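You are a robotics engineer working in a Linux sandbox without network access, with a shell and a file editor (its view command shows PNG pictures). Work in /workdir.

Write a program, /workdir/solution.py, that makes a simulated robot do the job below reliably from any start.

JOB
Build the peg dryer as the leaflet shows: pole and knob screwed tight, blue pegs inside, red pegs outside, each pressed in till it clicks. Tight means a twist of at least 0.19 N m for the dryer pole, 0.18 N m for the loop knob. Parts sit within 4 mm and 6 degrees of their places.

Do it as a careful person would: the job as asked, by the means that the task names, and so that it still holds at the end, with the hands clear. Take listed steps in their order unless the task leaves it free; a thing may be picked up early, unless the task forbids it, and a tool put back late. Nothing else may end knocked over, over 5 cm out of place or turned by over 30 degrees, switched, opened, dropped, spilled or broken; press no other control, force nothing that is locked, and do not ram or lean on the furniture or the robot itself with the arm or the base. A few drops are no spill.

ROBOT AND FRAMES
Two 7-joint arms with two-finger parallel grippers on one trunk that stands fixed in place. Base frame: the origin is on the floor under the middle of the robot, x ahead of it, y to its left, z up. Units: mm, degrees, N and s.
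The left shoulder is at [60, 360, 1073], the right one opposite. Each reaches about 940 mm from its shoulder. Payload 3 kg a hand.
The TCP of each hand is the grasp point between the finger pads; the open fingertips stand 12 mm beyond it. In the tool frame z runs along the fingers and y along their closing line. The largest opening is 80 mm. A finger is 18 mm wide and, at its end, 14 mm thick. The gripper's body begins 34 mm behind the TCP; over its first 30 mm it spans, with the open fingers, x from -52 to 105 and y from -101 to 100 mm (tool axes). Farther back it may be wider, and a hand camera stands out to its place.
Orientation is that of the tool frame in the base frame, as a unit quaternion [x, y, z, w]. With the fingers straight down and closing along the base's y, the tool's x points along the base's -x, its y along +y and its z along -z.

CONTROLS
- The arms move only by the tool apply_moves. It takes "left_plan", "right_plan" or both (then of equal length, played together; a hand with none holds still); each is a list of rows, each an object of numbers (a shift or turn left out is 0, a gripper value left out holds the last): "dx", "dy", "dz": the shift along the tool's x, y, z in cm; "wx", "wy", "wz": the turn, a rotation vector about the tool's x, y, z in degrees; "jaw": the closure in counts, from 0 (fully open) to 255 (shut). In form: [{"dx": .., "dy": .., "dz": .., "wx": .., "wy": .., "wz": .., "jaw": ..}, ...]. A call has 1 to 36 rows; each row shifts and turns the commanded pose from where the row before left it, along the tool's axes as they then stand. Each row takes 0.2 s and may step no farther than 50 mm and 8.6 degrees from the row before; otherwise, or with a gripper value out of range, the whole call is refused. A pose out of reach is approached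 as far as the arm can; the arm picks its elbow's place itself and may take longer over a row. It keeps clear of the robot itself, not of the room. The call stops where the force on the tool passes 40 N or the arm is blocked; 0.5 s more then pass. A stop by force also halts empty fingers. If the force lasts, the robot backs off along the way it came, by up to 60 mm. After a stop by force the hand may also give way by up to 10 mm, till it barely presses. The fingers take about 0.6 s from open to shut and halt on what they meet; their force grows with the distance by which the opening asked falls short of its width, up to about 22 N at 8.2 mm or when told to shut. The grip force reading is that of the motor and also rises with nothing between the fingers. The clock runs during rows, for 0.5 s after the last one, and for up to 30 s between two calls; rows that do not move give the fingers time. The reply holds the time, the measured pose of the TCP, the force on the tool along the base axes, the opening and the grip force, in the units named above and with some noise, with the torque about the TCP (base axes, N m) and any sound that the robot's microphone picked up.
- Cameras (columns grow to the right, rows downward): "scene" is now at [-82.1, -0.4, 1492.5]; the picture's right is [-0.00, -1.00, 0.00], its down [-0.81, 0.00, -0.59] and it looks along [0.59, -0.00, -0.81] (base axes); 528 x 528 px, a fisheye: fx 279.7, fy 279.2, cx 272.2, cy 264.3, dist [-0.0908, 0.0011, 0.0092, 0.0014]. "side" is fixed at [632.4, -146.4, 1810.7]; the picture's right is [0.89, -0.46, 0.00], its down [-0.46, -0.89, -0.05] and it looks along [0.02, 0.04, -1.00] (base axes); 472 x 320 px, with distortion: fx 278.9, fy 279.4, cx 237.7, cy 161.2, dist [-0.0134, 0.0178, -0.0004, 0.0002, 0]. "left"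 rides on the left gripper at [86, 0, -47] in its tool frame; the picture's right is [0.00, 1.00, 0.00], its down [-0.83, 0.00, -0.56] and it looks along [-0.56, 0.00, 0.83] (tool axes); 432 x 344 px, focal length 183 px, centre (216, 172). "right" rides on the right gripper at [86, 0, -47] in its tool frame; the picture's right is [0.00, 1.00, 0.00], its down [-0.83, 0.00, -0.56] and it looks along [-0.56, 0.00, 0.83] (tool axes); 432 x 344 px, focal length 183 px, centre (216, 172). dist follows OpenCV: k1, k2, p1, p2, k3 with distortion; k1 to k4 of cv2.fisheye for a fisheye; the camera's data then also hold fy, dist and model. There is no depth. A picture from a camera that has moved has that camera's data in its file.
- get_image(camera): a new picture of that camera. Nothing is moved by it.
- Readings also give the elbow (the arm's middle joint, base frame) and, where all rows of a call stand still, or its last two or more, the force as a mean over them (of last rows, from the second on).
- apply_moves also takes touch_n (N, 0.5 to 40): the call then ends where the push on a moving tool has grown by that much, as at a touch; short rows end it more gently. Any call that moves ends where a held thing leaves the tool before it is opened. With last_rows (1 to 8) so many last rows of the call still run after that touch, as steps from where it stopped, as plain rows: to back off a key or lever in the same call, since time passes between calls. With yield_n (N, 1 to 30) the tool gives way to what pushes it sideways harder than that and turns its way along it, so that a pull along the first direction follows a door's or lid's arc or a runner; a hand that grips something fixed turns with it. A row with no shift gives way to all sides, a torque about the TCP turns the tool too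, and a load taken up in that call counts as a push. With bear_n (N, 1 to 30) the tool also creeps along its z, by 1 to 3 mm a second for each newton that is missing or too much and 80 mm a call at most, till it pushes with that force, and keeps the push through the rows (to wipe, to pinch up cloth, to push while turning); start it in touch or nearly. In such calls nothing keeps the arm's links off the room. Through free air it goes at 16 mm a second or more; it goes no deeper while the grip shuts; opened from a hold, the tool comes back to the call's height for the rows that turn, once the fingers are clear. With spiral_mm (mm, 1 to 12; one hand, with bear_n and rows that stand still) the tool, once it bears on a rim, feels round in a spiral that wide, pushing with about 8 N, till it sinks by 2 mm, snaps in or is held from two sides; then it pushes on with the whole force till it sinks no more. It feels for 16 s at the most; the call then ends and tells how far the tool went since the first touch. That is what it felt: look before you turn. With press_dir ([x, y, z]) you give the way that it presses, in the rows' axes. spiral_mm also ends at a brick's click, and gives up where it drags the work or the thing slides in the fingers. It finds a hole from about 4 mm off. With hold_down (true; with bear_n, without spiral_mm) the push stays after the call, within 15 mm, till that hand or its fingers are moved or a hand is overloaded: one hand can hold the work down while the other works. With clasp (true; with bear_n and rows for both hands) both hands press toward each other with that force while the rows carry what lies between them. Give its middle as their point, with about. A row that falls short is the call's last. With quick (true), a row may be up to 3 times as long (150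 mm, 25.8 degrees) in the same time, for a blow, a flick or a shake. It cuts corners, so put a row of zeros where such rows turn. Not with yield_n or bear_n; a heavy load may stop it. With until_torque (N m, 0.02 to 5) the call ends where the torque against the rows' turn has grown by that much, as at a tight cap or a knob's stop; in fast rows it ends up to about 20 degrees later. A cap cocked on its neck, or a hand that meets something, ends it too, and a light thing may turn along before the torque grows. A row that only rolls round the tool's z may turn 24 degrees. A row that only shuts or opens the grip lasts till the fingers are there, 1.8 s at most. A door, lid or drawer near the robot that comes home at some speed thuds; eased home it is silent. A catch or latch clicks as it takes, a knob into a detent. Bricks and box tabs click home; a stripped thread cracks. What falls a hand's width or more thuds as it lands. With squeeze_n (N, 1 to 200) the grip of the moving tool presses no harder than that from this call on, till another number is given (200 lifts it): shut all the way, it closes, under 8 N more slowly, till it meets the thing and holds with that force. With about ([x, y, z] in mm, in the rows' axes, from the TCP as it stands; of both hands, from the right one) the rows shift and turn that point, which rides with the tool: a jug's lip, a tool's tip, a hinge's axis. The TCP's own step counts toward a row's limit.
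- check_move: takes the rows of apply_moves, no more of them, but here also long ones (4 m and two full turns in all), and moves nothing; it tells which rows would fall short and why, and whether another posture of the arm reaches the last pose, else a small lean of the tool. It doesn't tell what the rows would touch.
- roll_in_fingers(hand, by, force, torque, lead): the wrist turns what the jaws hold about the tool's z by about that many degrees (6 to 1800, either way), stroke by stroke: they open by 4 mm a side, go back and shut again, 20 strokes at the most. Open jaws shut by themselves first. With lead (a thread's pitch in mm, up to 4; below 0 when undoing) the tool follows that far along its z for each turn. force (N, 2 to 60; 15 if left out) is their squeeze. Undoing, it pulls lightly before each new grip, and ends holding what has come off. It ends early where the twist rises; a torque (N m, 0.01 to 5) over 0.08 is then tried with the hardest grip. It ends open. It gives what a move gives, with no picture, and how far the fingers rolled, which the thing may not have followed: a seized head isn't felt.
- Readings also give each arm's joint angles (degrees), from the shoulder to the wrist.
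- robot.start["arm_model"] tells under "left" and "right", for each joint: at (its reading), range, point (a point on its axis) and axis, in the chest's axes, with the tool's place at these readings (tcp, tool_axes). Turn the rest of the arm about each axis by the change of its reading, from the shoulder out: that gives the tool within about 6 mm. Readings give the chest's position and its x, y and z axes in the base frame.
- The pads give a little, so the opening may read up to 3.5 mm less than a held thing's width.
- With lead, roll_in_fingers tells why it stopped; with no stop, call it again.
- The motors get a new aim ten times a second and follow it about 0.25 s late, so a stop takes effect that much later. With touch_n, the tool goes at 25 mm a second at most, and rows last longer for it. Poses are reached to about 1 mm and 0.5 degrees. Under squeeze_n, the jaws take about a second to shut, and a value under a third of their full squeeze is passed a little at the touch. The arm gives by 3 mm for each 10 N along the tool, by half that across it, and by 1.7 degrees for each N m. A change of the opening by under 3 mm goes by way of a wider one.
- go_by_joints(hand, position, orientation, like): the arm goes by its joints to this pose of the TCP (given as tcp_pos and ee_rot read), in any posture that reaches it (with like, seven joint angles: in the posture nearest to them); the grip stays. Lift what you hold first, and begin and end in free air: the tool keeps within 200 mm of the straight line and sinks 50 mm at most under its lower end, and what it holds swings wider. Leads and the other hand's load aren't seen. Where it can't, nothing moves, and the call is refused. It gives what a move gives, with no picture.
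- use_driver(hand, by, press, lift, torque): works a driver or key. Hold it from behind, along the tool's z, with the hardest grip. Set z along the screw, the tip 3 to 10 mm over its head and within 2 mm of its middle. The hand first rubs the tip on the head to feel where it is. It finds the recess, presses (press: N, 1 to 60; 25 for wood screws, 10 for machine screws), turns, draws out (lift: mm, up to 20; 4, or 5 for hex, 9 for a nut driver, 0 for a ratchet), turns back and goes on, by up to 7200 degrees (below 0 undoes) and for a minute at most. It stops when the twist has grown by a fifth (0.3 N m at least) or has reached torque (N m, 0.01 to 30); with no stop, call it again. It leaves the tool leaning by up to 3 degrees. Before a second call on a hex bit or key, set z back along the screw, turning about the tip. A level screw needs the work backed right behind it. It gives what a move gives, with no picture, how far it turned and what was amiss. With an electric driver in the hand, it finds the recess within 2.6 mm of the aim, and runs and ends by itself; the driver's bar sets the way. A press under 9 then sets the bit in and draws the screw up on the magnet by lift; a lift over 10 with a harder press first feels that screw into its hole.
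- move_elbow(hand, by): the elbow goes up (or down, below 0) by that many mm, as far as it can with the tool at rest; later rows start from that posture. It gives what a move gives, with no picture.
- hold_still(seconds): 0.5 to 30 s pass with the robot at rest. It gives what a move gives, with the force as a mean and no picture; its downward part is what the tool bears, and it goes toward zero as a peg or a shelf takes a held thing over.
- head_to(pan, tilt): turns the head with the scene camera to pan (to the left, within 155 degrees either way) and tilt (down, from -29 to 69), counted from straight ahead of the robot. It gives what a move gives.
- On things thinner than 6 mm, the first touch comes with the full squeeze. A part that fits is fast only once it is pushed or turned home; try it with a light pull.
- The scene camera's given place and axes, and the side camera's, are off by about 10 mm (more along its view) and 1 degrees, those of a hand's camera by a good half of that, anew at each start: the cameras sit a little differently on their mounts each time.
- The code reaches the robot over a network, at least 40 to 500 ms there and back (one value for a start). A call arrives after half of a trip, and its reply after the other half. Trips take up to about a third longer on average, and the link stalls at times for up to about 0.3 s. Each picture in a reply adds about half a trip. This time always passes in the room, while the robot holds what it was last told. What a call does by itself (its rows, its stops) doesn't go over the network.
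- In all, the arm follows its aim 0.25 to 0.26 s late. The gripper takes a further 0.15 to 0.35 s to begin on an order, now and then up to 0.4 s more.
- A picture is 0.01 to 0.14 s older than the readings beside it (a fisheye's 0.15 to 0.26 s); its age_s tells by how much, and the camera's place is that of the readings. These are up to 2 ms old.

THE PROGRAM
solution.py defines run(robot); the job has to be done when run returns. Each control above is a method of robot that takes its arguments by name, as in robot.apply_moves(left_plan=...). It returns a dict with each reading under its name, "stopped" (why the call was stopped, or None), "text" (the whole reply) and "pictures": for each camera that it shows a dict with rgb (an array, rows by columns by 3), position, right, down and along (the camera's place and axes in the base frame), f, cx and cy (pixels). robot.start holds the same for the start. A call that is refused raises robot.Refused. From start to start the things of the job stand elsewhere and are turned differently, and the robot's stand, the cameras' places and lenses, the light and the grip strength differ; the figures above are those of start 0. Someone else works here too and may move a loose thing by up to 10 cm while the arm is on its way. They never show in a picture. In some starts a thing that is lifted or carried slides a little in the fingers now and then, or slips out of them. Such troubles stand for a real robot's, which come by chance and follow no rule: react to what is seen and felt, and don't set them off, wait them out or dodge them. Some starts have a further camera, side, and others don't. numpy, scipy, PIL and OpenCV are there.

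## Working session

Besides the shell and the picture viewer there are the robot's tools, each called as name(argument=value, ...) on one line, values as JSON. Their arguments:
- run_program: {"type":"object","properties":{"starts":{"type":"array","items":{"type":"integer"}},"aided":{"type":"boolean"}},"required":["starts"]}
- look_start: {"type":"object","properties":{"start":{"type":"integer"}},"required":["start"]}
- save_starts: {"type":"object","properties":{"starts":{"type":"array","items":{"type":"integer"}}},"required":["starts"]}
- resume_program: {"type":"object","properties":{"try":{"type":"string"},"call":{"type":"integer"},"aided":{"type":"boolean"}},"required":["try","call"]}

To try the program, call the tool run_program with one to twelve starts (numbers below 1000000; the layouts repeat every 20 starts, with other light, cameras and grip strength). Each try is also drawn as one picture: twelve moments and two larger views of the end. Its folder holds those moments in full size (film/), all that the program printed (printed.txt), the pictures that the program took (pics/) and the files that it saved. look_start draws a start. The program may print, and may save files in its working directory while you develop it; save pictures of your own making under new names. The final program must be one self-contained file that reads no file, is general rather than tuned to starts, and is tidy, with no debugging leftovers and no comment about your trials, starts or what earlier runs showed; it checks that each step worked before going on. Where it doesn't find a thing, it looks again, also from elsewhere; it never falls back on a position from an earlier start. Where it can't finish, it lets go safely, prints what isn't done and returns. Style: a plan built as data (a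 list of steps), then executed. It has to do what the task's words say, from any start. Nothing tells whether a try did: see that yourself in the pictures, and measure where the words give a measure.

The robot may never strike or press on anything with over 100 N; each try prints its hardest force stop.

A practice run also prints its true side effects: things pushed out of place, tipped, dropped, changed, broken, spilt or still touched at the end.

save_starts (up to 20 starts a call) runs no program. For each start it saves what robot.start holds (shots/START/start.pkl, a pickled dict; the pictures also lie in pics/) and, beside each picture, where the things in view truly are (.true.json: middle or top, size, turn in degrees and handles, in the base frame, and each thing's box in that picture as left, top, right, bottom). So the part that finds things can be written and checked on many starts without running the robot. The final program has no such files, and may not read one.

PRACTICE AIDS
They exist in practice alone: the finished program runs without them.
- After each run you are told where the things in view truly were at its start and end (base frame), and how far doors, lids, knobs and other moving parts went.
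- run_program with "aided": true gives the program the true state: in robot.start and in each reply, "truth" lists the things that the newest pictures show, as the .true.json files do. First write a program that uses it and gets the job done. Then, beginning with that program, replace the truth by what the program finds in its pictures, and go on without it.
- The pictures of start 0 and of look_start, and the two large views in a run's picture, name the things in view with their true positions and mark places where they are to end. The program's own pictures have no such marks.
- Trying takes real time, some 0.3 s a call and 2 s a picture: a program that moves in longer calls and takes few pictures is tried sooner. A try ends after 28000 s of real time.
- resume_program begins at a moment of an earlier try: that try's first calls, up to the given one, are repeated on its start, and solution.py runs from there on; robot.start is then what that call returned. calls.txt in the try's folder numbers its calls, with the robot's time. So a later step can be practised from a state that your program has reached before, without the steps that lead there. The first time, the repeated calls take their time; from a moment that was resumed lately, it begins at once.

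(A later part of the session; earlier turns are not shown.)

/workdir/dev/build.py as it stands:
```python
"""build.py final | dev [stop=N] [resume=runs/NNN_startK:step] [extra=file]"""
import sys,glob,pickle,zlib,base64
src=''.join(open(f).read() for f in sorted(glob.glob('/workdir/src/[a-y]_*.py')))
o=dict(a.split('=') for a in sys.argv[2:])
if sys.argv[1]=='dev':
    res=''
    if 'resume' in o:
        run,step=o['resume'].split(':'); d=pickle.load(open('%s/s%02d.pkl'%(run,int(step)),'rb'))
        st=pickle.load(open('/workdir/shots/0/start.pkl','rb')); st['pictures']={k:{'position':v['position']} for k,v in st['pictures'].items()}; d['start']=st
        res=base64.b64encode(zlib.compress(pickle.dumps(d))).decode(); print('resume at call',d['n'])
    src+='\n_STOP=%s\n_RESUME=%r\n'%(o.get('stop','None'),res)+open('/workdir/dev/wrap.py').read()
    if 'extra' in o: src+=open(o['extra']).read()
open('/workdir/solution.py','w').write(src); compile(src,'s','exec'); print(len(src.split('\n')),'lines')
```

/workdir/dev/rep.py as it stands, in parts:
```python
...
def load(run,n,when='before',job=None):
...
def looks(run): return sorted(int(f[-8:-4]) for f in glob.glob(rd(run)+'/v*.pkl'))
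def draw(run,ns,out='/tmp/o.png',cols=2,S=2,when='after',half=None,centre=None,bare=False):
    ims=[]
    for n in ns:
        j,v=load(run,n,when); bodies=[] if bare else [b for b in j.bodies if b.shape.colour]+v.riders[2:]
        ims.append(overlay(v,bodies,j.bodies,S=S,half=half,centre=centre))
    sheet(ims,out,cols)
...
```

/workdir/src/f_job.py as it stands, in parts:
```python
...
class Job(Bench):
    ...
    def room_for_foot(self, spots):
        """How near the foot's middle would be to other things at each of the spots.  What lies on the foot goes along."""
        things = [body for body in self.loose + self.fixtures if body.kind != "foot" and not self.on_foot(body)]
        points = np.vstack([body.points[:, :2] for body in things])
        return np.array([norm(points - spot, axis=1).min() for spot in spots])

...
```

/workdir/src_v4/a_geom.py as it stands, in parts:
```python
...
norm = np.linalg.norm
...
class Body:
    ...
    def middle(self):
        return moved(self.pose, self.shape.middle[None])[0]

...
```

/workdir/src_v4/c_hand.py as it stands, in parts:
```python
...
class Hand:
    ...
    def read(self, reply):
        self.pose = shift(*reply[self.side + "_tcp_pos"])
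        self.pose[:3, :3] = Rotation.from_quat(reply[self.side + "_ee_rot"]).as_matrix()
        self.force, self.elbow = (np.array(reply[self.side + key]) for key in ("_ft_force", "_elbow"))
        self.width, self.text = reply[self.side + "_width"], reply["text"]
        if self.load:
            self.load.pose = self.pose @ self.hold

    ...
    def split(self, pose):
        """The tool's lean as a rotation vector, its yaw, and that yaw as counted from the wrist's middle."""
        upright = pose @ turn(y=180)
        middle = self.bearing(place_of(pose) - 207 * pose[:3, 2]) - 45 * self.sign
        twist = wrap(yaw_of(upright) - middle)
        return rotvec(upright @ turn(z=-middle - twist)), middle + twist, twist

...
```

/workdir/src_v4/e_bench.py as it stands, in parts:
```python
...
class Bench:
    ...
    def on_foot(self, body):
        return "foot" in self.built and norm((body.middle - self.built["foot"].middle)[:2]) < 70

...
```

```bash
cd /workdir && sed -n '470,640p' runs/024_start18/printed.txt | sed -e 's/\[//g; s/\]//g; s/,//g; s/  */ /g' | cut -c1-190
```

```text
 #266 look left
 locate arm moved 0.08 scores 1.0 1.0 any 0.98 supports 0.99 0.99 709.21 314.63 751.87 -89.02 (est-true 0.1 -0.4 0.4 tilt 0)
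 #267 t653 L15 709.9 296.7 784.1 yaw -89 tilt 0.4 F -0.5 0.7 0.2 T 0.0 0.0 0.0 w 38.1 q7 -79 sw 5 
 #268 look left
 locate arm moved 0.09 scores 0.92 0.92 any 0.89 supports 0.89 0.89 709.12 314.64 751.86 -89.1 (est-true -0.1 -0.4 0.3 tilt 0)
 #269 t655 L5 708.9 297.2 794.2 yaw -89 tilt 0.4 F -0.3 0.3 -0.4 T -0.03 0.03 -0.01 w 21.2 q7 -80 sw 5 
!!!! INJECTED DROP arm row 16 at 647.86 -38.27 1041.27
 #270 t660 L19 643.7 -63.8 1051.1 yaw -117 tilt 0.1 F -0.2 -0.3 0.7 T -0.02 0.03 0.03 w 33.1 q7 -75 sw 15 >> heard: thud thud thud
 #271 t662 L1 643.8 -63.8 1051.1 yaw -117 tilt 0.1 F 0.3 0.2 0.7 T -0.01 0.02 -0.02 w 0.3 q7 -75 sw 15 
put arm 4 in: the part slipped out of the fingers
 #272 t664 L9 643.6 -64.2 1090.9 yaw -117 tilt 0.1 F 0.4 0.0 -0.5 T 0.0 -0.04 0.0 w 14.0 q7 -75 sw 14 
 #273 t668 L18 639.3 -36.3 1026.5 yaw 12 tilt 0.1 F 0.4 -0.2 0.9 T 0.01 0.01 0.0 w 79.6 q7 47 sw 2 
 #274 look left
 #275 t672 L15 651.5 7.5 1021.7 yaw -78 tilt 10.1 F 0.7 0.9 0.0 T -0.01 0.0 0.02 w 79.6 q7 -50 sw 5 
 #276 look left
 #277 t676 L16 679.4 -31.4 1027.6 yaw -178 tilt 0.3 F -0.5 -0.4 0.3 T 0.02 -0.02 0.02 w 79.6 q7 -138 sw 19 
 #278 look left
 dryer 0.6s table 748.71 {'foot': 0.9 'dish': 0.67 'pole': 0.78 'hub': 0.83 'arm': 0.97} ft659.4 -31.5 pe659.3 -31.8 hb659.3 -31.8 911.1 -27.5 0.9 (est-true -0.7 0.2 -0.5 tilt 0) YAWS foot -
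 dryer 0.6s table 748.64 {'foot': 0.91 'dish': 0.67 'pole': 0.78 'hub': 0.81 'arm': 0.97} ft659.4 -31.6 pe659.3 -31.7 hb659.3 -31.9 911.1 -27.5 0.9 (est-true -0.7 0.3 -0.6 tilt 0) YAWS foot 
 #279 t683 L25 540.2 169.8 1028.1 yaw -0 tilt 8.0 F -0.4 0.8 0.6 T 0.02 0.0 0.01 w 79.6 q7 24 sw -1 
 #280 look left
 #281 t685 L6 539.4 341.0 1028.8 yaw -0 tilt 8.0 F 0.4 0.2 0.1 T -0.01 -0.02 0.0 w 79.6 q7 3 sw 0 
 #282 look left
 search arm 72.0s '0.65@680-237759' '0.50@578-45755' '0.46@575-46763' '0.39@579-47819' '0.36@576-51773' '0.33@800-135949' '0.32@579-50773'
 #283 t720 L19 645.3 -203.2 890.3 yaw -44 tilt 5.0 F 0.4 0.4 0.4 T 0.01 -0.03 -0.02 w 79.6 q7 5 sw 17 
 #284 look left
 search arm 5.1s '0.42@662-280823' '0.40@628-323809' '0.39@689-265823' '0.38@690-264823' '0.37@694-266815' '0.36@660-272823' '0.35@697-260815'
 identify 6.0s missing 1 red peg 623. -220. 790. tilt 0
 #285 t729 L14 530.3 -71.2 914.0 yaw 27 tilt 0.2 F -0.3 0.6 -0.5 T 0.01 0.04 0.03 w 79.6 q7 72 sw 2 
 #286 look left
 #287 t735 L23 610.5 91.7 933.3 yaw -103 tilt 15.0 F 0.6 0.4 0.4 T 0.02 0.05 -0.04 w 79.6 q7 -89 sw 5 
 #288 look left
 search arm 6.9s '0.40@61935949' '0.32@511-55809' '0.30@5873819' '0.29@595-44939' '0.29@60912819' '0.29@56831935' '0.26@52030953'
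 polish 0.78 free arm 635. 36. 960. tilt 86 (est-true 40. 34.2 32.1 tilt 3)
 polish 0.67 level arm 523. 29. 953. tilt 180 (est-true -72.1 26.7 25.1 tilt 3)
 polish 0.63 free arm 541. 63. 938. tilt 156 (est-true -53.6 60.9 10.1 tilt 3)
 identify 8.3s missing 0 arm 635. 36. 960. tilt 86
 plan 1.4s arm 635. 36. 960. tilt 86 left cost 12 width 12 yaw -87 lean 36
 #289 t748 L11 642.7 -28.7 1012.0 yaw -87 tilt 35.6 F 0.4 -0.1 0.2 T -0.02 0.01 -0.02 w 27.7 q7 -44 sw 7 
 #290 look left
put arm 4 in: the arm is no longer where it was
 #291 t749 L2 642.7 -28.6 1012.2 yaw -87 tilt 35.6 F 0.7 0.7 0.5 T 0.03 0.0 -0.02 w 41.6 q7 -43 sw 6 
 #292 t754 L19 638.9 -36.0 1026.8 yaw 12 tilt 0.1 F -0.3 0.1 -0.1 T -0.01 0.01 -0.01 w 79.3 q7 46 sw -1 
 #293 look left
 #294 t757 L15 651.3 7.0 1021.9 yaw -78 tilt 10.1 F 0.1 -1.5 -0.4 T 0.03 0.01 -0.03 w 79.3 q7 -50 sw 4 
 #295 look left
 #296 t761 L16 680.7 -30.2 1026.6 yaw -178 tilt 0.2 F -0.2 1.1 0.1 T 0.03 0.01 0.02 w 79.3 q7 -138 sw 17 
 #297 look left
 dryer 0.6s table 748.82 {'foot': 0.9 'dish': 0.66 'pole': 0.82 'hub': 0.83 'arm': 0.94} ft659.5 -31.6 pe659.4 -31.7 hb659.3 -31.9 911.3 -27.4 1. (est-true -0.5 0.3 -0.4 tilt 0) YAWS foot -9
 dryer 0.6s table 748.78 {'foot': 0.91 'dish': 0.65 'pole': 0.81 'hub': 0.84 'arm': 0.94} ft659.5 -31.7 pe659.5 -31.7 hb659.3 -31.9 911.3 -27.4 1. (est-true -0.5 0.3 -0.4 tilt 0) YAWS foot -
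 #298 t768 L25 539.8 169.2 1028.8 yaw 0 tilt 7.9 F 0.3 0.2 -0.5 T 0.0 -0.01 -0.02 w 79.3 q7 24 sw -1 
 #299 look left
 #300 t770 L6 539.7 339.6 1029.9 yaw 0 tilt 7.9 F -1.0 -0.9 0.3 T 0.01 0.02 0.0 w 79.3 q7 4 sw 1 
 #301 look left
 search arm 70.0s '0.65@684-235759' '0.50@578-44819' '0.45@576-42755' '0.40@572-43765' '0.40@574-46763' '0.38@577-40773' '0.31@579-50773'
 #302 t805 L20 649.4 -202.7 889.4 yaw -44 tilt 5.0 F -0.2 -0.5 -0.3 T 0.01 0.0 -0.01 w 79.3 q7 3 sw 13 
 #303 look left
 search arm 4.3s '0.38@690-261823' '0.37@690-264823' '0.35@694-266815' '0.33@660-275823' '0.33@685-236823' '0.33@697-260815' '0.33@716-252815'
 identify 5.1s missing 1 red peg 623. -220. 790. tilt 0
 #304 t814 L13 544.2 -62.4 953.8 yaw 27 tilt 0.3 F 1.0 -0.6 -0.7 T 0.04 0.01 -0.03 w 79.3 q7 68 sw -0 
 #305 look left
 #306 t817 L12 523.2 -2.9 973.2 yaw -38 tilt 4.9 F -0.2 0.6 0.9 T 0.0 -0.01 -0.01 w 79.3 q7 2 sw 2 
 #307 look left
 #308 t820 L12 604.0 68.8 979.3 yaw -103 tilt 15.0 F -0.1 0.0 -0.8 T 0.04 0.01 0.0 w 79.3 q7 -87 sw 3 
 #309 look left
 #310 t823 L14 631.9 -47.6 979.2 yaw 177 tilt 0.3 F -0.7 0.4 -1.0 T 0.01 0.02 -0.01 w 79.3 q7 -140 sw 13 
 #311 look left
 search arm 15.4s '0.35@636-36819' '0.32@623-28999' '0.31@529-34945' '0.31@604-34989' '0.29@635-40819' '0.25@623-24999' '0.25@538-32949'
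 identify 17.6s missing 1 red peg 623. -220. 790. tilt 0
 #312 t847 L26 573.4 -50.3 976.4 yaw 12 tilt 0.0 F -1.1 0.2 0.7 T 0.01 -0.03 -0.01 w 79.3 q7 49 sw -2 
 #313 look left
 #314 t851 L16 633.8 88.8 957.7 yaw -78 tilt 10.0 F -0.3 -0.5 -0.4 T -0.02 0.01 -0.01 w 79.3 q7 -60 sw 1 
 #315 look left
 search arm 73.3s '0.42@696-23949' '0.36@728-3953' '0.27@631-55949' '0.25@620-85949' '0.24@628-84949' '0.22@621-29945' '0.21@679-169763'
 #316 t885 L17 620.6 89.5 1009.0 yaw 25 tilt 7.8 F -0.3 -0.2 -0.1 T 0.03 -0.01 0.0 w 79.3 q7 55 sw -2 
 #317 look left
 #318 t888 L9 619.3 400.4 1008.1 yaw -25 tilt 8.0 F 0.3 0.9 0.3 T 0.01 0.0 0.0 w 79.3 q7 -35 sw -2 
 #319 look left
 search arm 71.6s '0.81@675-90819' '0.51@681-113819' '0.45@685-129809' '0.44@685-129819' '0.36@56520999' '0.27@55523999' '0.26@686-144809'
 #320 t921 L15 627.4 -115.8 979.7 yaw 29 tilt 0.0 F -1.0 0.7 -0.1 T 0.0 0.01 0.0 w 79.3 q7 67 sw -5 
 #321 look left
 #322 t924 L11 604.9 -38.7 997.7 yaw -36 tilt 5.0 F -0.6 -0.6 -0.3 T 0.0 -0.03 0.01 w 79.3 q7 1 sw 1 
 #323 look left
 #324 t927 L12 698.4 24.6 979.0 yaw -101 tilt 15.1 F 0.1 0.3 0.0 T 0.01 -0.01 0.02 w 79.3 q7 -80 sw 8 
 #325 look left
 search arm 15.5s '0.38@711-68953' '0.37@718-72953' '0.35@731-76945' '0.27@728-76943' '0.25@714-69939' '0.22@666-33989' '0.22@687-91949'
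 polish 0.70 free arm 728. -77. 954. tilt 14 (est-true 3.2 -10.9 25.7 tilt 3)
 identify 17.8s missing 0 arm 728. -77. 954. tilt 14
 plan 0.5s arm 728. -77. 954. tilt 14 left cost 18 width 22 yaw -204 lean 17
 #326 t950 L16 760.8 -72.6 1026.0 yaw 156 tilt 17.3 F 0.8 0.1 0.1 T 0.02 0.0 0.05 w 38.2 q7 -170 sw 30 
 #327 look left
 locate arm moved 8.16 scores 0.2 0.69 any 0.79 supports 0.33 0.51 774.69 -95.54 935.53 150.57 (est-true 4.2 -0.5 25.6 tilt 3)
 #328 t951 L3 762.2 -63.6 1027.4 yaw 153 tilt 17.3 F 0.4 1.0 0.3 T 0.03 0.05 -0.03 w 38.2 q7 -173 sw 26 
 #329 look left
 locate arm moved 1.17 scores 0.72 0.72 any 0.77 supports 0.6 0.6 775.14 -94.46 935.53 150.88 (est-true 4.5 0.3 25.6 tilt 3)
 #330 t955 L15 765.7 -79.8 969.4 yaw 154 tilt 17.3 F 0.4 -0.7 -0.1 T -0.02 -0.04 -0.04 w 38.2 q7 -173 sw 29 
 #331 look left
 locate arm moved 1.15 scores 0.5 0.6 any 0.73 supports 0.64 0.63 775.35 -93.33 935.55 151.86 (est-true 4.2 0.6 25.6 tilt 3)
 #332 t957 L6 765.6 -79.9 990.0 yaw 154 tilt 17.3 F 0.8 0.1 0.0 T 0.04 0.02 0.01 w 0.1 q7 -173 sw 30 
 #333 t959 L5 765.8 -79.6 969.5 yaw 154 tilt 17.3 F 0.0 0.8 0.3 T -0.01 0.04 -0.01 w 0.1 q7 -173 sw 28 
put arm 4 in: the fingers missed the arm
 #334 t962 L9 763.0 -68.4 1007.7 yaw 154 tilt 17.3 F 1.1 -0.2 -0.2 T -0.03 -0.02 0.0 w 14.0 q7 -173 sw 26 
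 #335 t968 L31 639.5 -36.8 1026.9 yaw 12 tilt 0.3 F -0.6 1.0 0.2 T -0.04 -0.03 -0.02 w 80.2 q7 44 sw -4 
 #336 look left
 #337 t972 L15 651.8 7.9 1021.0 yaw -78 tilt 9.8 F 0.3 1.1 0.2 T -0.01 0.01 0.0 w 80.2 q7 -51 sw 3 
 #338 look left
 #339 t976 L16 680.2 -30.7 1027.1 yaw -178 tilt 0.4 F -0.2 -0.3 -0.3 T -0.04 0.0 -0.01 w 80.2 q7 -139 sw 15 
 #340 look left
 dryer 0.6s table 748.54 {'foot': 0.88 'dish': 0.66 'pole': 0.77 'hub': 0.77 'arm': 0.95} ft659.4 -31.8 pe659.4 -31.8 hb659.4 -31.9 911.1 -27.4 0.9 (est-true -0.6 0.2 -0.7 tilt 0) YAWS foot 
 dryer 0.6s table 748.51 {'foot': 0.87 'dish': 0.69 'pole': 0.78 'hub': 0.79 'arm': 0.95} ft659.4 -31.8 pe659.4 -31.8 hb659.4 -31.9 911.1 -27.5 0.9 (est-true -0.6 0.2 -0.7 tilt 0) YAWS foot 
 #341 t983 L25 540.0 170.8 1028.7 yaw 0 tilt 8.1 F -0.3 0.2 0.4 T 0.01 -0.01 0.03 w 80.2 q7 25 sw -0 
 #342 look left
 #343 t985 L6 539.9 340.1 1029.9 yaw 0 tilt 8.1 F -1.1 1.4 0.4 T 0.01 -0.01 -0.02 w 80.2 q7 5 sw 2 
 #344 look left
 search arm 75.6s '0.67@683-233759' '0.51@578-45755' '0.50@573-46765' '0.48@575-46763' '0.47@577-44819' '0.46@577-44809' '0.43@577-43773'
 #345 t1019 L18 646.3 -199.2 889.4 yaw -43 tilt 4.8 F -0.3 0.2 0.2 T 0.01 -0.02 0.0 w 80.2 q7 3 sw 9 
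 #346 look left
 search arm 5.5s '0.41@661-280823' '0.38@689-260823' '0.37@688-253823' '0.37@694-258815' '0.37@690-263823' '0.35@685-236823' '0.33@663-280823'
 identify 6.5s missing 1 red peg 623. -220. 790. tilt 0
 #347 t1030 L14 528.6 -70.6 914.5 yaw 27 tilt 0.3 F 0.7 0.7 0.0 T -0.01 -0.01 0.02 w 80.2 q7 69 sw -0 
 #348 look left
 #349 t1035 L23 609.5 90.6 933.3 yaw -103 tilt 14.7 F -0.1 0.6 -0.4 T -0.02 0.02 0.02 w 80.2 q7 -92 sw 1 
 #350 look left
 search arm 7.5s '0.43@52030953' '0.33@56525935' '0.30@61012819' '0.29@6106819' '0.28@59319819' '0.27@636-39819' '0.25@518-48809'
 polish 0.62 level arm 522. 26. 953. tilt 180 (est-true -73.1 24.4 25.2 tilt 3)
 polish 0.67 free arm 542. 51. 932. tilt 161 (est-true -53.5 49.2 3.8 tilt 3)
 identify 9.0s missing 0 arm 542. 51. 932. tilt 161
 plan 1.1s arm 542. 51. 932. tilt 161 left cost 0 width 22 yaw 61 lean 29
 #351 t1052 L28 578.4 94.8 994.7 yaw 61 tilt 29.1 F 0.3 -0.1 -0.6 T 0.0 0.01 -0.01 w 38.6 q7 68 sw -2 
 #352 look left
put arm 4 in: the arm is no longer where it was
 #353 t1055 L10 592.8 109.4 1028.9 yaw 61 tilt 29.1 F -0.7 0.7 -0.2 T 0.01 0.03 -0.04 w 52.6 q7 69 sw -2 
 #354 t1058 L12 639.0 -36.6 1027.3 yaw 12 tilt 0.1 F -0.8 1.3 0.0 T 0.01 -0.03 -0.01 w 80.0 q7 47 sw 3 
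 #355 look left
 #356 t1062 L15 651.2 7.1 1021.0 yaw -78 tilt 10.1 F -0.6 -0.1 0.4 T 0.01 0.03 0.01 w 80.0 q7 -48 sw 8 
 #357 look left
 #358 t1066 L16 680.9 -31.4 1026.4 yaw -178 tilt 0.2 F 0.4 0.5 0.1 T 0.01 -0.02 0.0 w 80.0 q7 -137 sw 22 
 #359 look left
 dryer 0.6s table 748.80 {'foot': 0.9 'dish': 0.68 'pole': 0.76 'hub': 0.81 'arm': 0.95} ft659.5 -31.5 pe659.4 -31.6 hb659.3 -31.9 911.4 -27.4 0.8 (est-true -0.5 0.4 -0.4 tilt 0) YAWS foot -
 dryer 0.6s table 748.79 {'foot': 0.9 'dish': 0.67 'pole': 0.77 'hub': 0.81 'arm': 0.96} ft659.5 -31.5 pe659.5 -31.6 hb659.3 -31.9 911.4 -27.4 0.8 (est-true -0.5 0.4 -0.4 tilt 0) YAWS foot -
 #360 t1072 L25 540.2 170.3 1028.8 yaw -0 tilt 8.1 F 0.3 0.7 -1.2 T -0.01 0.0 -0.02 w 80.0 q7 24 sw -2 
 #361 look left
 #362 t1074 L6 539.6 340.8 1028.4 yaw 0 tilt 8.0 F -0.3 -0.3 0.6 T -0.01 0.02 -0.01 w 80.0 q7 3 sw 0 
 #363 look left
 search arm 68.2s '0.66@683-237759' '0.53@576-44755' '0.48@573-46763' '0.46@579-47819' '0.46@577-51773' '0.34@579-50773' '0.32@65535999'
 #364 t1109 L20 647.6 -202.0 890.2 yaw -44 tilt 4.8 F -0.2 0.0 0.6 T 0.0 -0.01 0.0 w 80.0 q7 5 sw 18 
 #365 look left
 search arm 4.6s '0.38@690-260823' '0.36@688-263823' '0.35@694-264815' '0.35@661-286823' '0.33@634-296755' '0.31@685-238823' '0.31@694-271815'
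 identify 5.4s missing 1 red peg 623. -220. 790. tilt 0
 #366 t1118 L14 527.9 -68.5 914.8 yaw 27 tilt 0.1 F -0.3 0.2 -0.2 T 0.03 0.01 -0.02 w 80.0 q7 72 sw 3 
 #367 look left
 #368 t1122 L12 492.7 21.4 955.2 yaw -38 tilt 4.9 F 0.0 0.0 -0.6 T -0.03 -0.01 -0.03 w 80.0 q7 2 sw 2 
 #369 look left
 #370 t1125 L12 608.5 91.2 933.3 yaw -103 tilt 14.9 F -0.6 0.0 0.4 T 0.01 0.03 0.0 w 80.0 q7 -89 sw 6 
 #371 look left
 search arm 9.4s '0.32@6311945' '0.31@580-33939' '0.28@60017945' '0.24@50835953' '0.24@59823949' '0.24@545-6945' '0.23@605-4809'
 polish 0.68 free arm 589. 4. 934. tilt 7 (est-true -6.1 1.9 5.5 tilt 3)
 polish 0.62 free arm 588. 5. 934. tilt 2 (est-true -7.1 2.8 6. tilt 3)
 identify 11.0s missing 1 red peg 623. -220. 790. tilt 0
 #372 t1141 L22 544.5 -65.6 954.7 yaw 27 tilt 0.2 F 0.6 0.8 0.4 T 0.02 0.01 0.0 w 80.0 q7 69 sw 1 
 #373 look left
 #374 t1144 L12 525.4 -5.7 973.6 yaw -38 tilt 4.9 F 0.0 0.2 -0.2 T 0.0 -0.01 0.02 w 80.0 q7 2 sw 3 
 #375 look left
 #376 t1147 L12 606.7 66.1 978.8 yaw -103 tilt 15.0 F 0.2 0.3 0.2 T -0.01 0.0 -0.02 w 80.0 q7 -86 sw 5 
 #377 look left
 #378 t1151 L14 633.5 -50.9 979.7 yaw 177 tilt 0.2 F -0.1 -0.1 0.0 T -0.02 -0.01 0.0 w 80.0 q7 -138 sw 16 
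 #379 look left
 search arm 21.9s '0.36@571-115773' '0.36@571-114773' '0.35@531-35945' '0.35@571-103773' '0.28@618-41999' '0.27@635-41819' '0.27@575-21939'
 identify 25.0s missing 1 red peg 623. -220. 790. tilt 0
 #380 t1182 L26 573.0 -49.9 977.0 yaw 12 tilt 0.1 F 0.6 -0.9 -0.6 T 0.03 0.0 0.02 w 80.0 q7 50 sw -1 
 #381 look left
```

```bash
cd /workdir && python3 - <<'E'
import glob,re
import numpy as np
for f in sorted(glob.glob('runs/02[1-4]*/printed.txt')):
    cur=[]
    for l in open(f):
        m=re.match(r'\s+polish ([\d.]+) (\w+) (.*?) \[(.*?)\] tilt (\d+) \(est-true \[(.*?)\]',l)
        if m: cur.append((float(m[1]),m[2],m[3],np.array(m[4].split(),float),int(m[5]),np.linalg.norm(np.array(m[6].split(),float))))
        if l.startswith('    identify'):
            if cur:
                good=[c for c in cur if c[5]<4]; bad=[c for c in cur if c[5]>=8]
                b=max(cur,key=lambda c:c[0])
                print(f[5:16],'%-8s'%b[2],b[3],'tilt %3d'%b[4],'true %.2f'%max([c[0] for c in good]+[0]),'false %.2f'%max([c[0] for c in bad]+[0]),'ACC' if 'missing 0' in l else '')
            cur=[]
E
```

```text
021_start8/ dish     [ 818. -238.  758.] tilt   0 true 0.92 false 0.00 ACC
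021_start8/ arm      [804. 265. 766.] tilt   0 true 0.97 false 0.00 ACC
021_start8/ arm      [856. 266. 784.] tilt 179 true 0.00 false 0.90 ACC
021_start8/ arm      [693. 464. 751.] tilt   4 true 0.95 false 0.85 ACC
021_start8/ arm      [699. 428. 751.] tilt   4 true 0.95 false 0.85 ACC
021_start8/ arm      [710. 169. 764.] tilt 180 true 0.93 false 0.69 ACC
021_start9/ hub      [627. 144. 760.] tilt   0 true 0.95 false 0.00 ACC
021_start9/ arm      [870. 251. 752.] tilt  84 true 0.00 false 0.82 ACC
021_start9/ arm      [811. 264. 766.] tilt   0 true 0.96 false 0.00 ACC
021_start9/ arm      [792. 168. 760.] tilt  90 true 0.94 false 0.84 ACC
021_start9/ arm      [700. 465. 801.] tilt  90 true 0.74 false 0.61 ACC
022_start10 arm      [762. 256. 766.] tilt   0 true 0.97 false 0.86 ACC
022_start10 disc     [584. 176. 753.] tilt   0 true 0.94 false 0.00 ACC
022_start10 knob     [576. 166. 770.] tilt   0 true 0.87 false 0.00 ACC
022_start10 blue peg [ 621. -186.  782.] tilt   0 true 0.85 false 0.00 ACC
022_start10 red peg  [ 752. -106.  782.] tilt   1 true 0.83 false 0.00 ACC
022_start10 red peg  [ 617. -223.  790.] tilt   0 true 0.00 false 0.89 ACC
022_start10 red peg  [ 668. -279.  843.] tilt   0 true 0.85 false 0.00 ACC
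022_start11 hub      [666.  94. 760.] tilt   0 true 0.94 false 0.00 ACC
022_start11 arm      [775. 258. 766.] tilt   0 true 0.97 false 0.86 ACC
022_start11 disc     [661. -30. 950.] tilt   0 true 0.88 false 0.00 ACC
022_start11 knob     [543. 244. 755.] tilt  86 true 0.86 false 0.00 ACC
022_start11 knob     [712. 463. 761.] tilt   0 true 0.78 false 0.00 ACC
022_start11 blue peg [ 699. -166.  781.] tilt   1 true 0.00 false 0.80 ACC
022_start11 red peg  [ 665. -325.  843.] tilt   0 true 0.82 false 0.00 ACC
023_start12 dish     [ 814. -256.  759.] tilt   0 true 0.93 false 0.00 ACC
023_start12 pole     [ 795. -255.  767.] tilt  89 true 0.86 false 0.61 ACC
023_start12 pole     [ 664. -543.  839.] tilt   0 true 0.71 false 0.00 ACC
023_start13 foot     [709. -27. 767.] tilt   0 true 0.91 false 0.00 ACC
023_start13 dish     [ 783. -167.  759.] tilt   0 true 0.90 false 0.00 ACC
023_start13 pole     [ 797. -348.  848.] tilt   0 true 0.72 false 0.00 ACC
023_start14 pole     [ 798. -242.  766.] tilt  89 true 0.85 false 0.00 ACC
023_start14 pole     [ 676. -545.  838.] tilt   0 true 0.68 false 0.00 ACC
023_start14 pole     [ 676. -547.  839.] tilt   0 true 0.68 false 0.00 ACC
023_start15 foot     [726. -29. 767.] tilt   0 true 0.94 false 0.00 ACC
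023_start15 pole     [ 799. -339.  848.] tilt   0 true 0.76 false 0.00 ACC
024_start16 arm      [740. -58. 759.] tilt  90 true 0.88 false 0.76 ACC
024_start16 arm      [717. 242. 766.] tilt   0 true 0.95 false 0.85 ACC
024_start16 arm      [722. 119. 763.] tilt 180 true 0.88 false 0.80 ACC
024_start16 arm      [706. 445. 801.] tilt  90 true 0.74 false 0.68 ACC
024_start16 arm      [768. 242. 766.] tilt   0 true 0.95 false 0.86 ACC
024_start17 arm      [726.  58. 755.] tilt   8 true 0.94 false 0.85 ACC
024_start17 arm      [691. 459. 751.] tilt   4 true 0.92 false 0.84 ACC
024_start17 arm      [824. 249. 766.] tilt   0 true 0.95 false 0.84 ACC
024_start17 arm      [826. 252. 766.] tilt   0 true 0.97 false 0.87 ACC
024_start18 dish     [ 756. -301.  758.] tilt   0 true 0.91 false 0.00 ACC
024_start18 hub      [654.  53. 778.] tilt 122 true 0.79 false 0.00 ACC
024_start18 hub      [704. 464. 751.] tilt   0 true 0.85 false 0.00 ACC
024_start18 arm      [701. 183. 760.] tilt  15 true 0.96 false 0.87 ACC
024_start18 arm      [710. 260. 766.] tilt   0 true 0.94 false 0.85 ACC
024_start18 arm      [635.  36. 960.] tilt  86 true 0.00 false 0.78 ACC
024_start18 arm      [728. -77. 954.] tilt  14 true 0.00 false 0.70 ACC
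024_start18 arm      [542.  51. 932.] tilt 161 true 0.00 false 0.67 ACC
024_start18 arm      [589.   4. 934.] tilt   7 true 0.00 false 0.68 
024_start18 arm      [737. -89. 953.] tilt  12 true 0.00 false 0.61 ACC
024_start18 arm      [742. -95. 953.] tilt 180 true 0.00 false 0.62 ACC
024_start18 arm      [635. -38. 820.] tilt  90 true 0.00 false 0.64 ACC
024_start19 arm      [723.  76. 755.] tilt   9 true 0.94 false 0.87 ACC
024_start19 arm      [813. 244. 766.] tilt   0 true 0.96 false 0.85 ACC
024_start19 arm      [762. 244. 766.] tilt   0 true 0.96 false 0.86 ACC
024_start19 arm      [763. 244. 766.] tilt   0 true 0.96 false 0.86 ACC
024_start19 arm      [765. 245. 766.] tilt   0 true 0.96 false 0.86 ACC
```

```bash
cd /workdir && cat dev/drop.py dev/dry.py | head -220
```

```text
"""recoverability of dropped parts: drop.py kind count [seed] [v]"""
exec(open('/workdir/dev/dry.py').read())
word,count=sys.argv[1],int(sys.argv[2]); seed0=int(sys.argv[3]) if len(sys.argv)>3 else 0
steps_=[(i,s) for i,s in enumerate(PLAN) if s.action is Job.install and word in SEATS[s.details['name']].kind]
snap={}
def state(n):
    if n not in snap:
        j=DJob(n); snap[n]={}
        for i,s in enumerate(PLAN):
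            if i>steps_[-1][0]: break
            snap[n][i]=(([b.copy() for b in j.loose],{k:b.copy() for k,b in j.built.items()},set(j.fast),j.spot,{k:h.aim for k,h in j.hands.items()},j.hand and j.hand.side))
            assert go(j,[(i,s)])
    return snap[n]
WEIGHTS={'peg':[.4,.55,.05],'arm':[0,.55,0,.17,.17,.11],'hub':[.8,.2],'knob':[.5,.4,.03,.04,.03],'pole':[.5,.5]}
res=[]
for seed in range(seed0,seed0+count):
    rng=np.random.default_rng(seed); n=[3,5,6][seed%3]
    VERB=False; i,step=steps_[rng.integers(len(steps_))]; lo,bu,fa,spot,aims,side=state(n)[i]
    j=DJob(n); j.loose=[b.copy() for b in lo]; j.built={k:b.copy() for k,b in bu.items()}; j.fast=set(fa); j.spot=spot; j.hand=j.hands[side]
    for k,h in j.hands.items(): h.aim=h.pose=aims[k]
    seat=SEATS[step.details['name']]; goal=j.seat_pose(seat); goal=moved(goal,SHAPES[seat.kind].middle[None])[0]
    part=min((p for p in j.loose if p.kind==seat.kind),key=lambda p:norm(p.middle-goal)); j.loose.remove(part)
    rests=KINDS[part.kind].rests; f=np.clip(rng.uniform(0,1.3),0,1); ri=rng.choice(len(rests),p=WEIGHTS.get(word,[1]))
    for tries in range(3000):
        xy=part.middle[:2]*(1-f)+goal[:2]*f+rng.normal(size=2)*(20+tries/10)
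        b=part.copy(shift(*xy,j.table)@turn(z=rng.uniform(0,360))@grounded(part.kind,rests[ri].turned)@turn(z=rng.uniform(0,360)*(SHAPES[part.kind].period==0)))
        ok=False
        for lev in (0,17.3,20,62.3):
            c=b.copy(shift(z=lev)@b.pose)
            if c.clearance(j.bodies)>0 and (lev==0 or min(o.distance(np.r_[c.middle[:2],j.table+lev-2][None])[0] for o in j.bodies)<0): ok=True; break
        if ok and xy[0]>585: break
    j.loose.append(c); VERB=len(sys.argv)>4; t=time.time(); desc='seed %d step %d rest %d at %s lev %d r %.0f yaw %.0f'%(seed,i,ri,np.round(c.middle[:2]),lev,norm(c.middle[:2]-spot),np.degrees(np.arctan2(*(c.pose[1::-1,2] if part.kind!='arm' else c.pose[1::-1,0]))))
    rest=[(k,s) for k,s in steps_ if k>=i and SEATS[s.details['name']].kind==part.kind]
    ok=True
    for ks in rest:
        if c in j.loose and ok: ok=go(j,[ks])
    dt=time.time()-t
    if VERB or not ok or j.carries or dt>15: print('OK  ' if ok else 'FAIL',desc,'moves',j.moves,'carries',j.carries,'cpu %.0f'%dt,flush=True)
    res.append(ok)
print(word,sum(res),'of',len(res))
"""kinematic dry run with perfect perception"""
exec(open('/workdir/dev/off.py').read())
import json,copy
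_st=pickle.load(open('/workdir/shots/0/start.pkl','rb'))
def layout(n):
    d=pickle.load(open('/workdir/runs/018_start2/s02.pkl','rb'))['state']['loose']
    T=json.load(open('/workdir/shots/%d/pics/000_scene.true.json'%n)); T=T if isinstance(T,list) else T['things']
    f=[t for t in T if t['name']=='weighted foot'][0]
    M=shift(*f['centre'][:2])@turn(z=wrap(f['yaw']+90.3,90))@shift(-742.3,25.1,0)
    return [Body(k,M@p) for k,p,_ in d]
class R:
    start=_st
    class Refused(Exception): pass
VERB=False
def say(*a):
    if VERB: print('     ',*a)
class DHand(Hand):
    clock=0
    def play(s,rows,poses,**o):
        for r in rows:
            assert norm([r['dx'],r['dy'],r['dz']])<=5 and (norm([r['wx'],r['wy'],r['wz']])<=8.6 or (abs(r['wx'])+abs(r['wy'])<1e-3 and abs(r['wz'])<=24)),r
            if 'jaw' in r: s.width=max(80*(1-r['jaw']/255), s.grasp.width-1 if s.load else 0)
        m=min(s.slack(p) for p in poses)
        if m<-4:
            p=min(poses,key=s.slack); f=s.wrist(p)-s.shoulder; import traceback; print('   !! slack %.0f'%m,np.round(place_of(p)),'stretch %.0f twist %.0f wrist %.0f'%(norm(f),s.twist(p),angle_between(f,p[:3,2])),[x.name for x in traceback.extract_stack()[-6:-3]])
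        DHand.clock+=0.2*len(rows)+0.9
        if s.load and len(rows)>8 and not o: say('carry',s.load.kind,'min x %.0f max z %.0f'%(min(p[0,3] for p in poses),max(p[2,3] for p in poses)))
        s.aim=s.pose=poses[-1]
        if s.load: s.load.pose=s.pose@s.hold
        return False
    def look(s): DHand.clock+=1; return None
    def raise_elbow(s): pass
    def holds(s,w): return True
    def heard_click(s): return True
class DJob(Job):
    def __init__(s,n):
        Job.__init__(s,R); s.hands={k:DHand(R,k) for k in s.hands}; s.loose=layout(n); s.table=748.6; s.place_fixtures(); s.costs=[]; s.moves=s.carries=0
    def survey(s,kinds,marks):
        next(s.outlooks()); t=np.mean([p.middle+[0,0,p.shape.height/2] for p in s.loose if p.kind in marks],0)
        v=s.look_round(t,FOR_THE_CAMERA); say('survey views',len(v))
    def locate(s,*a): return 0
    def check_load(s,v): return True
    def track_dryer(s,*a,**k): pass
    def height_in(s,*a): return 0
    def lower(s,place):
        s.hand.path().to(place.pose@inv(s.hand.hold),pace=3).run(); s.last=place
        if place.settled is not None: s.moves+=1; say('set down',s.hand.side,s.hand.load.kind,np.round(s.hand.load.middle),'tilt %.0f -> %.0f lean %.0f'%(tilt_of(place.pose),tilt_of(place.settled),lean_of(s.hand.aim)))
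        else: say('seat: lean %.0f twist %.0f slack %.0f cost %.0f'%(lean_of(s.hand.aim),s.hand.twist(s.hand.aim),s.hand.slack(s.hand.aim),s.clutter().cost([s.hand.aim],opening_for(s.hand.grasp.width))))
    def inspect(s,kind,p):
        v=s.look_round(p,CLOSE_UP); s.loose.append(Body(kind,s.last.settled)); say('close-ups',len(v))
    def start_thread(s,seat):
        a=min(265,s.hand.twist(s.hand.aim)+145); say('first turn %.0f'%a); s.hand.path().swing(s.hand.load.middle,a,7.5,seat.pitch).run()
    def pick(s,part,grasp):
        t=part.pose@grasp.approach; say("pick",s.hand.side,part.kind,np.round(part.middle),'tilt %.0f lean %.0f twist %.0f slack %.0f cost %.0f+%.0f lift %d'%(tilt_of(part.pose),lean_of(t),s.hand.twist(t),s.hand.slack(t),grasp.cost,s.taking(s.clutter(without=part),part,grasp),s.lift_for(part)))
        Job.pick(s,part,grasp)
    def tighten(s,name,grip):
        t=s.close_in(name,grip); T=s.axis(name)@t; say('tighten twist %.0f slack %.0f gap %.0f'%(s.hand.twist(T),s.hand.slack(T),s.clutter().arm_gap(T)))
        s.hand.path().swing(place_of(T),grip.sweep,2.5).run(); s.fast.add(name); s.let_go(grip.width)
    def carry_dryer(s,spot): s.carries+=1; say('carry dryer to',spot); Job.carry_dryer(s,spot)
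    def take_stock(s,kind): raise AssertionError
_wind=Route.winding
def _w(s,m):
    t=time.time(); r=_wind(s,m); say('winding',r and len(r),'%.1fs'%(time.time()-t)); return r
Route.winding=_w
def go(j,steps):
    for i,st in steps:
        t=time.time(); c=DHand.clock
        try:
            j.user=j.hands[st.hand]; j.centre_dryer(); j.take_over(j.hands[st.hand]); getattr(j,st.action.__name__)(**st.details)
        except Trouble as e:
            import traceback; print('   TROUBLE',i,st.title,e,[x.name for x in traceback.extract_tb(e.__traceback__)][-4:]); return False
        if VERB: print(i,st.title,'cpu %.1f clock %.0f'%(time.time()-t,DHand.clock-c))
    return True
if __name__=='__main__' and sys.argv[0].endswith('dry.py'):
    VERB=len(sys.argv)==2
    for n in map(int,sys.argv[1:]):
        j=DJob(n); DHand.clock=0; t=time.time(); ok=go(j,enumerate(PLAN)); print('layout',n,ok,'set-downs',j.moves,'clock %.0f cpu %.0f'%(DHand.clock,time.time()-t),flush=True)
```

```bash
cd /workdir && python3 dev/build.py final && cat dev/off.py | head -30 && cat > /tmp/t.py <<'E'
exec(open('/workdir/dev/rep.py').read())
ns=looks('024_start16'); j,v=load('024_start16',ns[-1],'after')
part=[p for p in j.loose if p.kind=='arm'][0]
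start=j.built['foot'].middle[:2]
print(start,j.spot,part.middle,j.room_for_foot([start]),j.on_foot(part))
for spot in [(660,30),(660,70),(660,110),(660,-90),(660,-130),(640,70),(620,30)]:
    print(spot,np.round(j.room_for_foot(np.linspace(start,spot,10)),1))
draw('024_start16',ns[-3:],cols=3,S=1.5) if 0 else draw('024_start16',ns[-3:],cols=2,S=2)
E
python3 /tmp/t.py
```

```text
1950 lines
"""offline helpers"""
import sys,pickle,time,glob
src=''.join(open(f).read() for f in sorted(glob.glob('/workdir/src/[a-y]_*.py')))
exec(compile(src,'src','exec'))
np.set_printoptions(precision=2,suppress=True,linewidth=200)
class Dummy:
    def __init__(s): s.mount=np.eye(4)
def oldview(path,hand,side):
    d=pickle.load(open(path,'rb')); st=d['state']
    T=np.eye(4); u,_,vt=np.linalg.svd(np.array([d['right'],d['down'],d['along']]).T); T[:3,:3]=u@vt; T[:3,3]=d['position']
    tool=np.eye(4); tool[:3,:3]=Rotation.from_quat(st[side+'_ee_rot']).as_matrix(); tool[:3,3]=st[side+'_tcp_pos']
    v=View(hand,d,T,[Body('gripper',tool,gripper_shape(st[side+'_width']))]); v.raw=d['rgb']; v.truth=d['truth']; v.name=path.split('/')[-1]; v.tool=tool; v.width=st[side+'_width']
    return v
def overlay(v,bodies,others=(),S=4,half=60,centre=None,reach=1.5):
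    ss=[s for s in (v.sight(b,list(others)+list(bodies),reach) for b in bodies) if s]
    raw=getattr(v,'raw',None); raw=v.rgb.astype(np.uint8) if raw is None else raw
    if half is None: im=raw; o=np.zeros(2)
    else:
        uv=np.vstack([v.project(moved(s.body.pose,s.points)) for s in ss]) if ss else np.array([[216,172.]])
        c=np.round((uv.max(0)+uv.min(0))/2 if centre is None else centre)
        im=cv2.getRectSubPix(raw,(2*half+1,2*half+1),(float(c[0]),float(c[1]))); o=c-half
    im=cv2.resize(im,None,fx=S,fy=S,interpolation=cv2.INTER_CUBIC)
    for s in ss:
        uv=v.project(moved(s.body.pose,s.points)); e=misses(s)
        for q,m,w in zip((uv-o+.5)*S-.5,e,s.weights):
            cv2.circle(im,(int(round(q[0]*16)),int(round(q[1]*16))),int(16*(1.0 if S>2.5 else .6)),(0,255,0) if w>.1 and abs(m)<.5 else (255,255,0) if w>.1 else (255,0,255),-1,cv2.LINE_AA,4)
    im=np.ascontiguousarray(im[::-1,::-1]); cv2.putText(im,getattr(v,'name',''),(5,15),0,.5,(255,255,0),1)
    return im
def sheet(ims,out,cols=3):
    ims=list(ims)
[659.95 -34.01] [660. -30.] [739.82 -57.62 759.49] [85.08] False
(660, 30) [85.1 83.  81.4 80.5 80.2 80.5 81.4 82.9 84.9 86.9]
(660, 70) [ 85.1  81.9  80.4  80.4  82.1  85.2  88.7  93.4  99.2 106. ]
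(660, 110) [ 85.1  81.1  80.3  82.5  87.   93.  101.2 111.2 101.6  87. ]
(660, -90) [85.1 84.  82.2 80.5 78.7 76.9 75.2 73.4 71.6 69.8]
(660, -130) [85.1 82.7 79.7 76.7 73.6 70.6 67.6 65.4 64.9 66.2]
(640, 70) [ 85.1  84.1  84.8  87.1  90.8  95.8 101.3 107.5 114.5 122.3]
(620, 30) [ 85.1  87.3  90.2  93.8  97.9 102.6 107.8 113.3 119.1 125.3]
```

View /tmp/o.png

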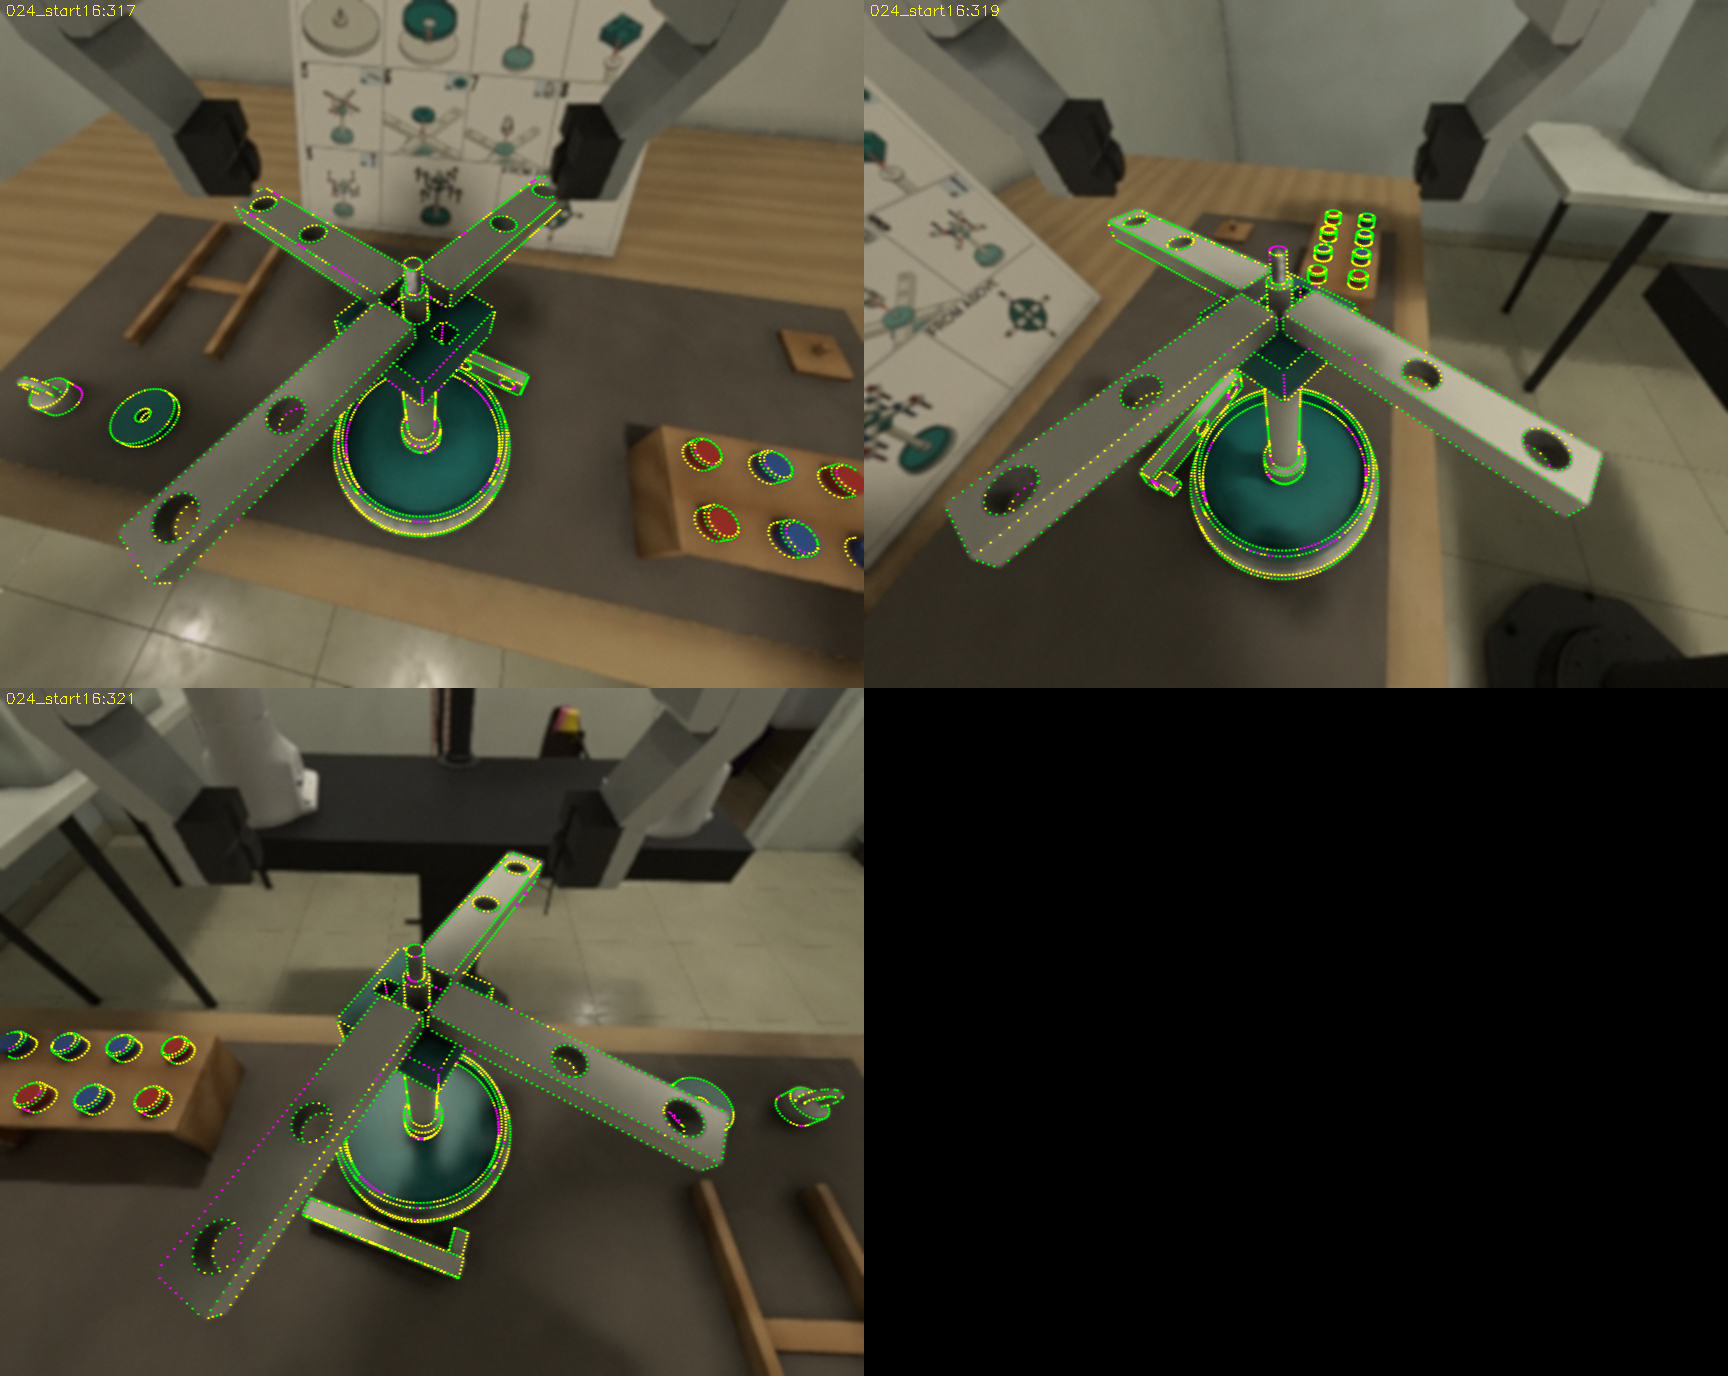

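```bash
cd /workdir && grep -l "no longer where it was" runs/*/printed.txt; cat > /tmp/t.py <<'E'
import pickle,glob,sys,numpy as np
for run in sorted(glob.glob('/workdir/runs/0[12]*')):
    fs=sorted(glob.glob(run+'/v*.pkl')); last={}
    for f in fs:
        try: r=pickle.load(open(f,'rb'))
        except Exception: break
        if not isinstance(r,dict) or not r.get('truth') or 'before' not in r: continue
        st=r['before']
        loose={k for k,_,_ in st['loose']}
        for t in r['truth']:
            w=t['name'].split()[-1]
            if w in ('foot','dish','hub','disc','knob','pole'):
                c=np.array(t['centre'])
                if w in last and np.linalg.norm(c-last[w][0])>8 and w in loose and last[w][2]:
                    print(run[-11:],w,'moved',last[w][0],'->',c,'between calls',last[w][1],r['n'],'yaw',t.get('yaw'))
                last[w]=(c,r['n'],w in loose)
E
python3 /tmp/t.py
```

```text
runs/018_start5/printed.txt
runs/019_start2/printed.txt
runs/020_start7/printed.txt
runs/021_start8/printed.txt
runs/023_start13/printed.txt
runs/024_start18/printed.txt
/020_start7 hub moved [626. 136. 760.] -> [722. 124. 760.] between calls 114 116 yaw -92.0
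023_start13 dish moved [ 813. -249.  758.] -> [ 783. -167.  758.] between calls 70 72 yaw -90.0
024_start18 dish moved [ 821. -244.  758.] -> [ 756. -301.  758.] between calls 48 51 yaw -89.0
```

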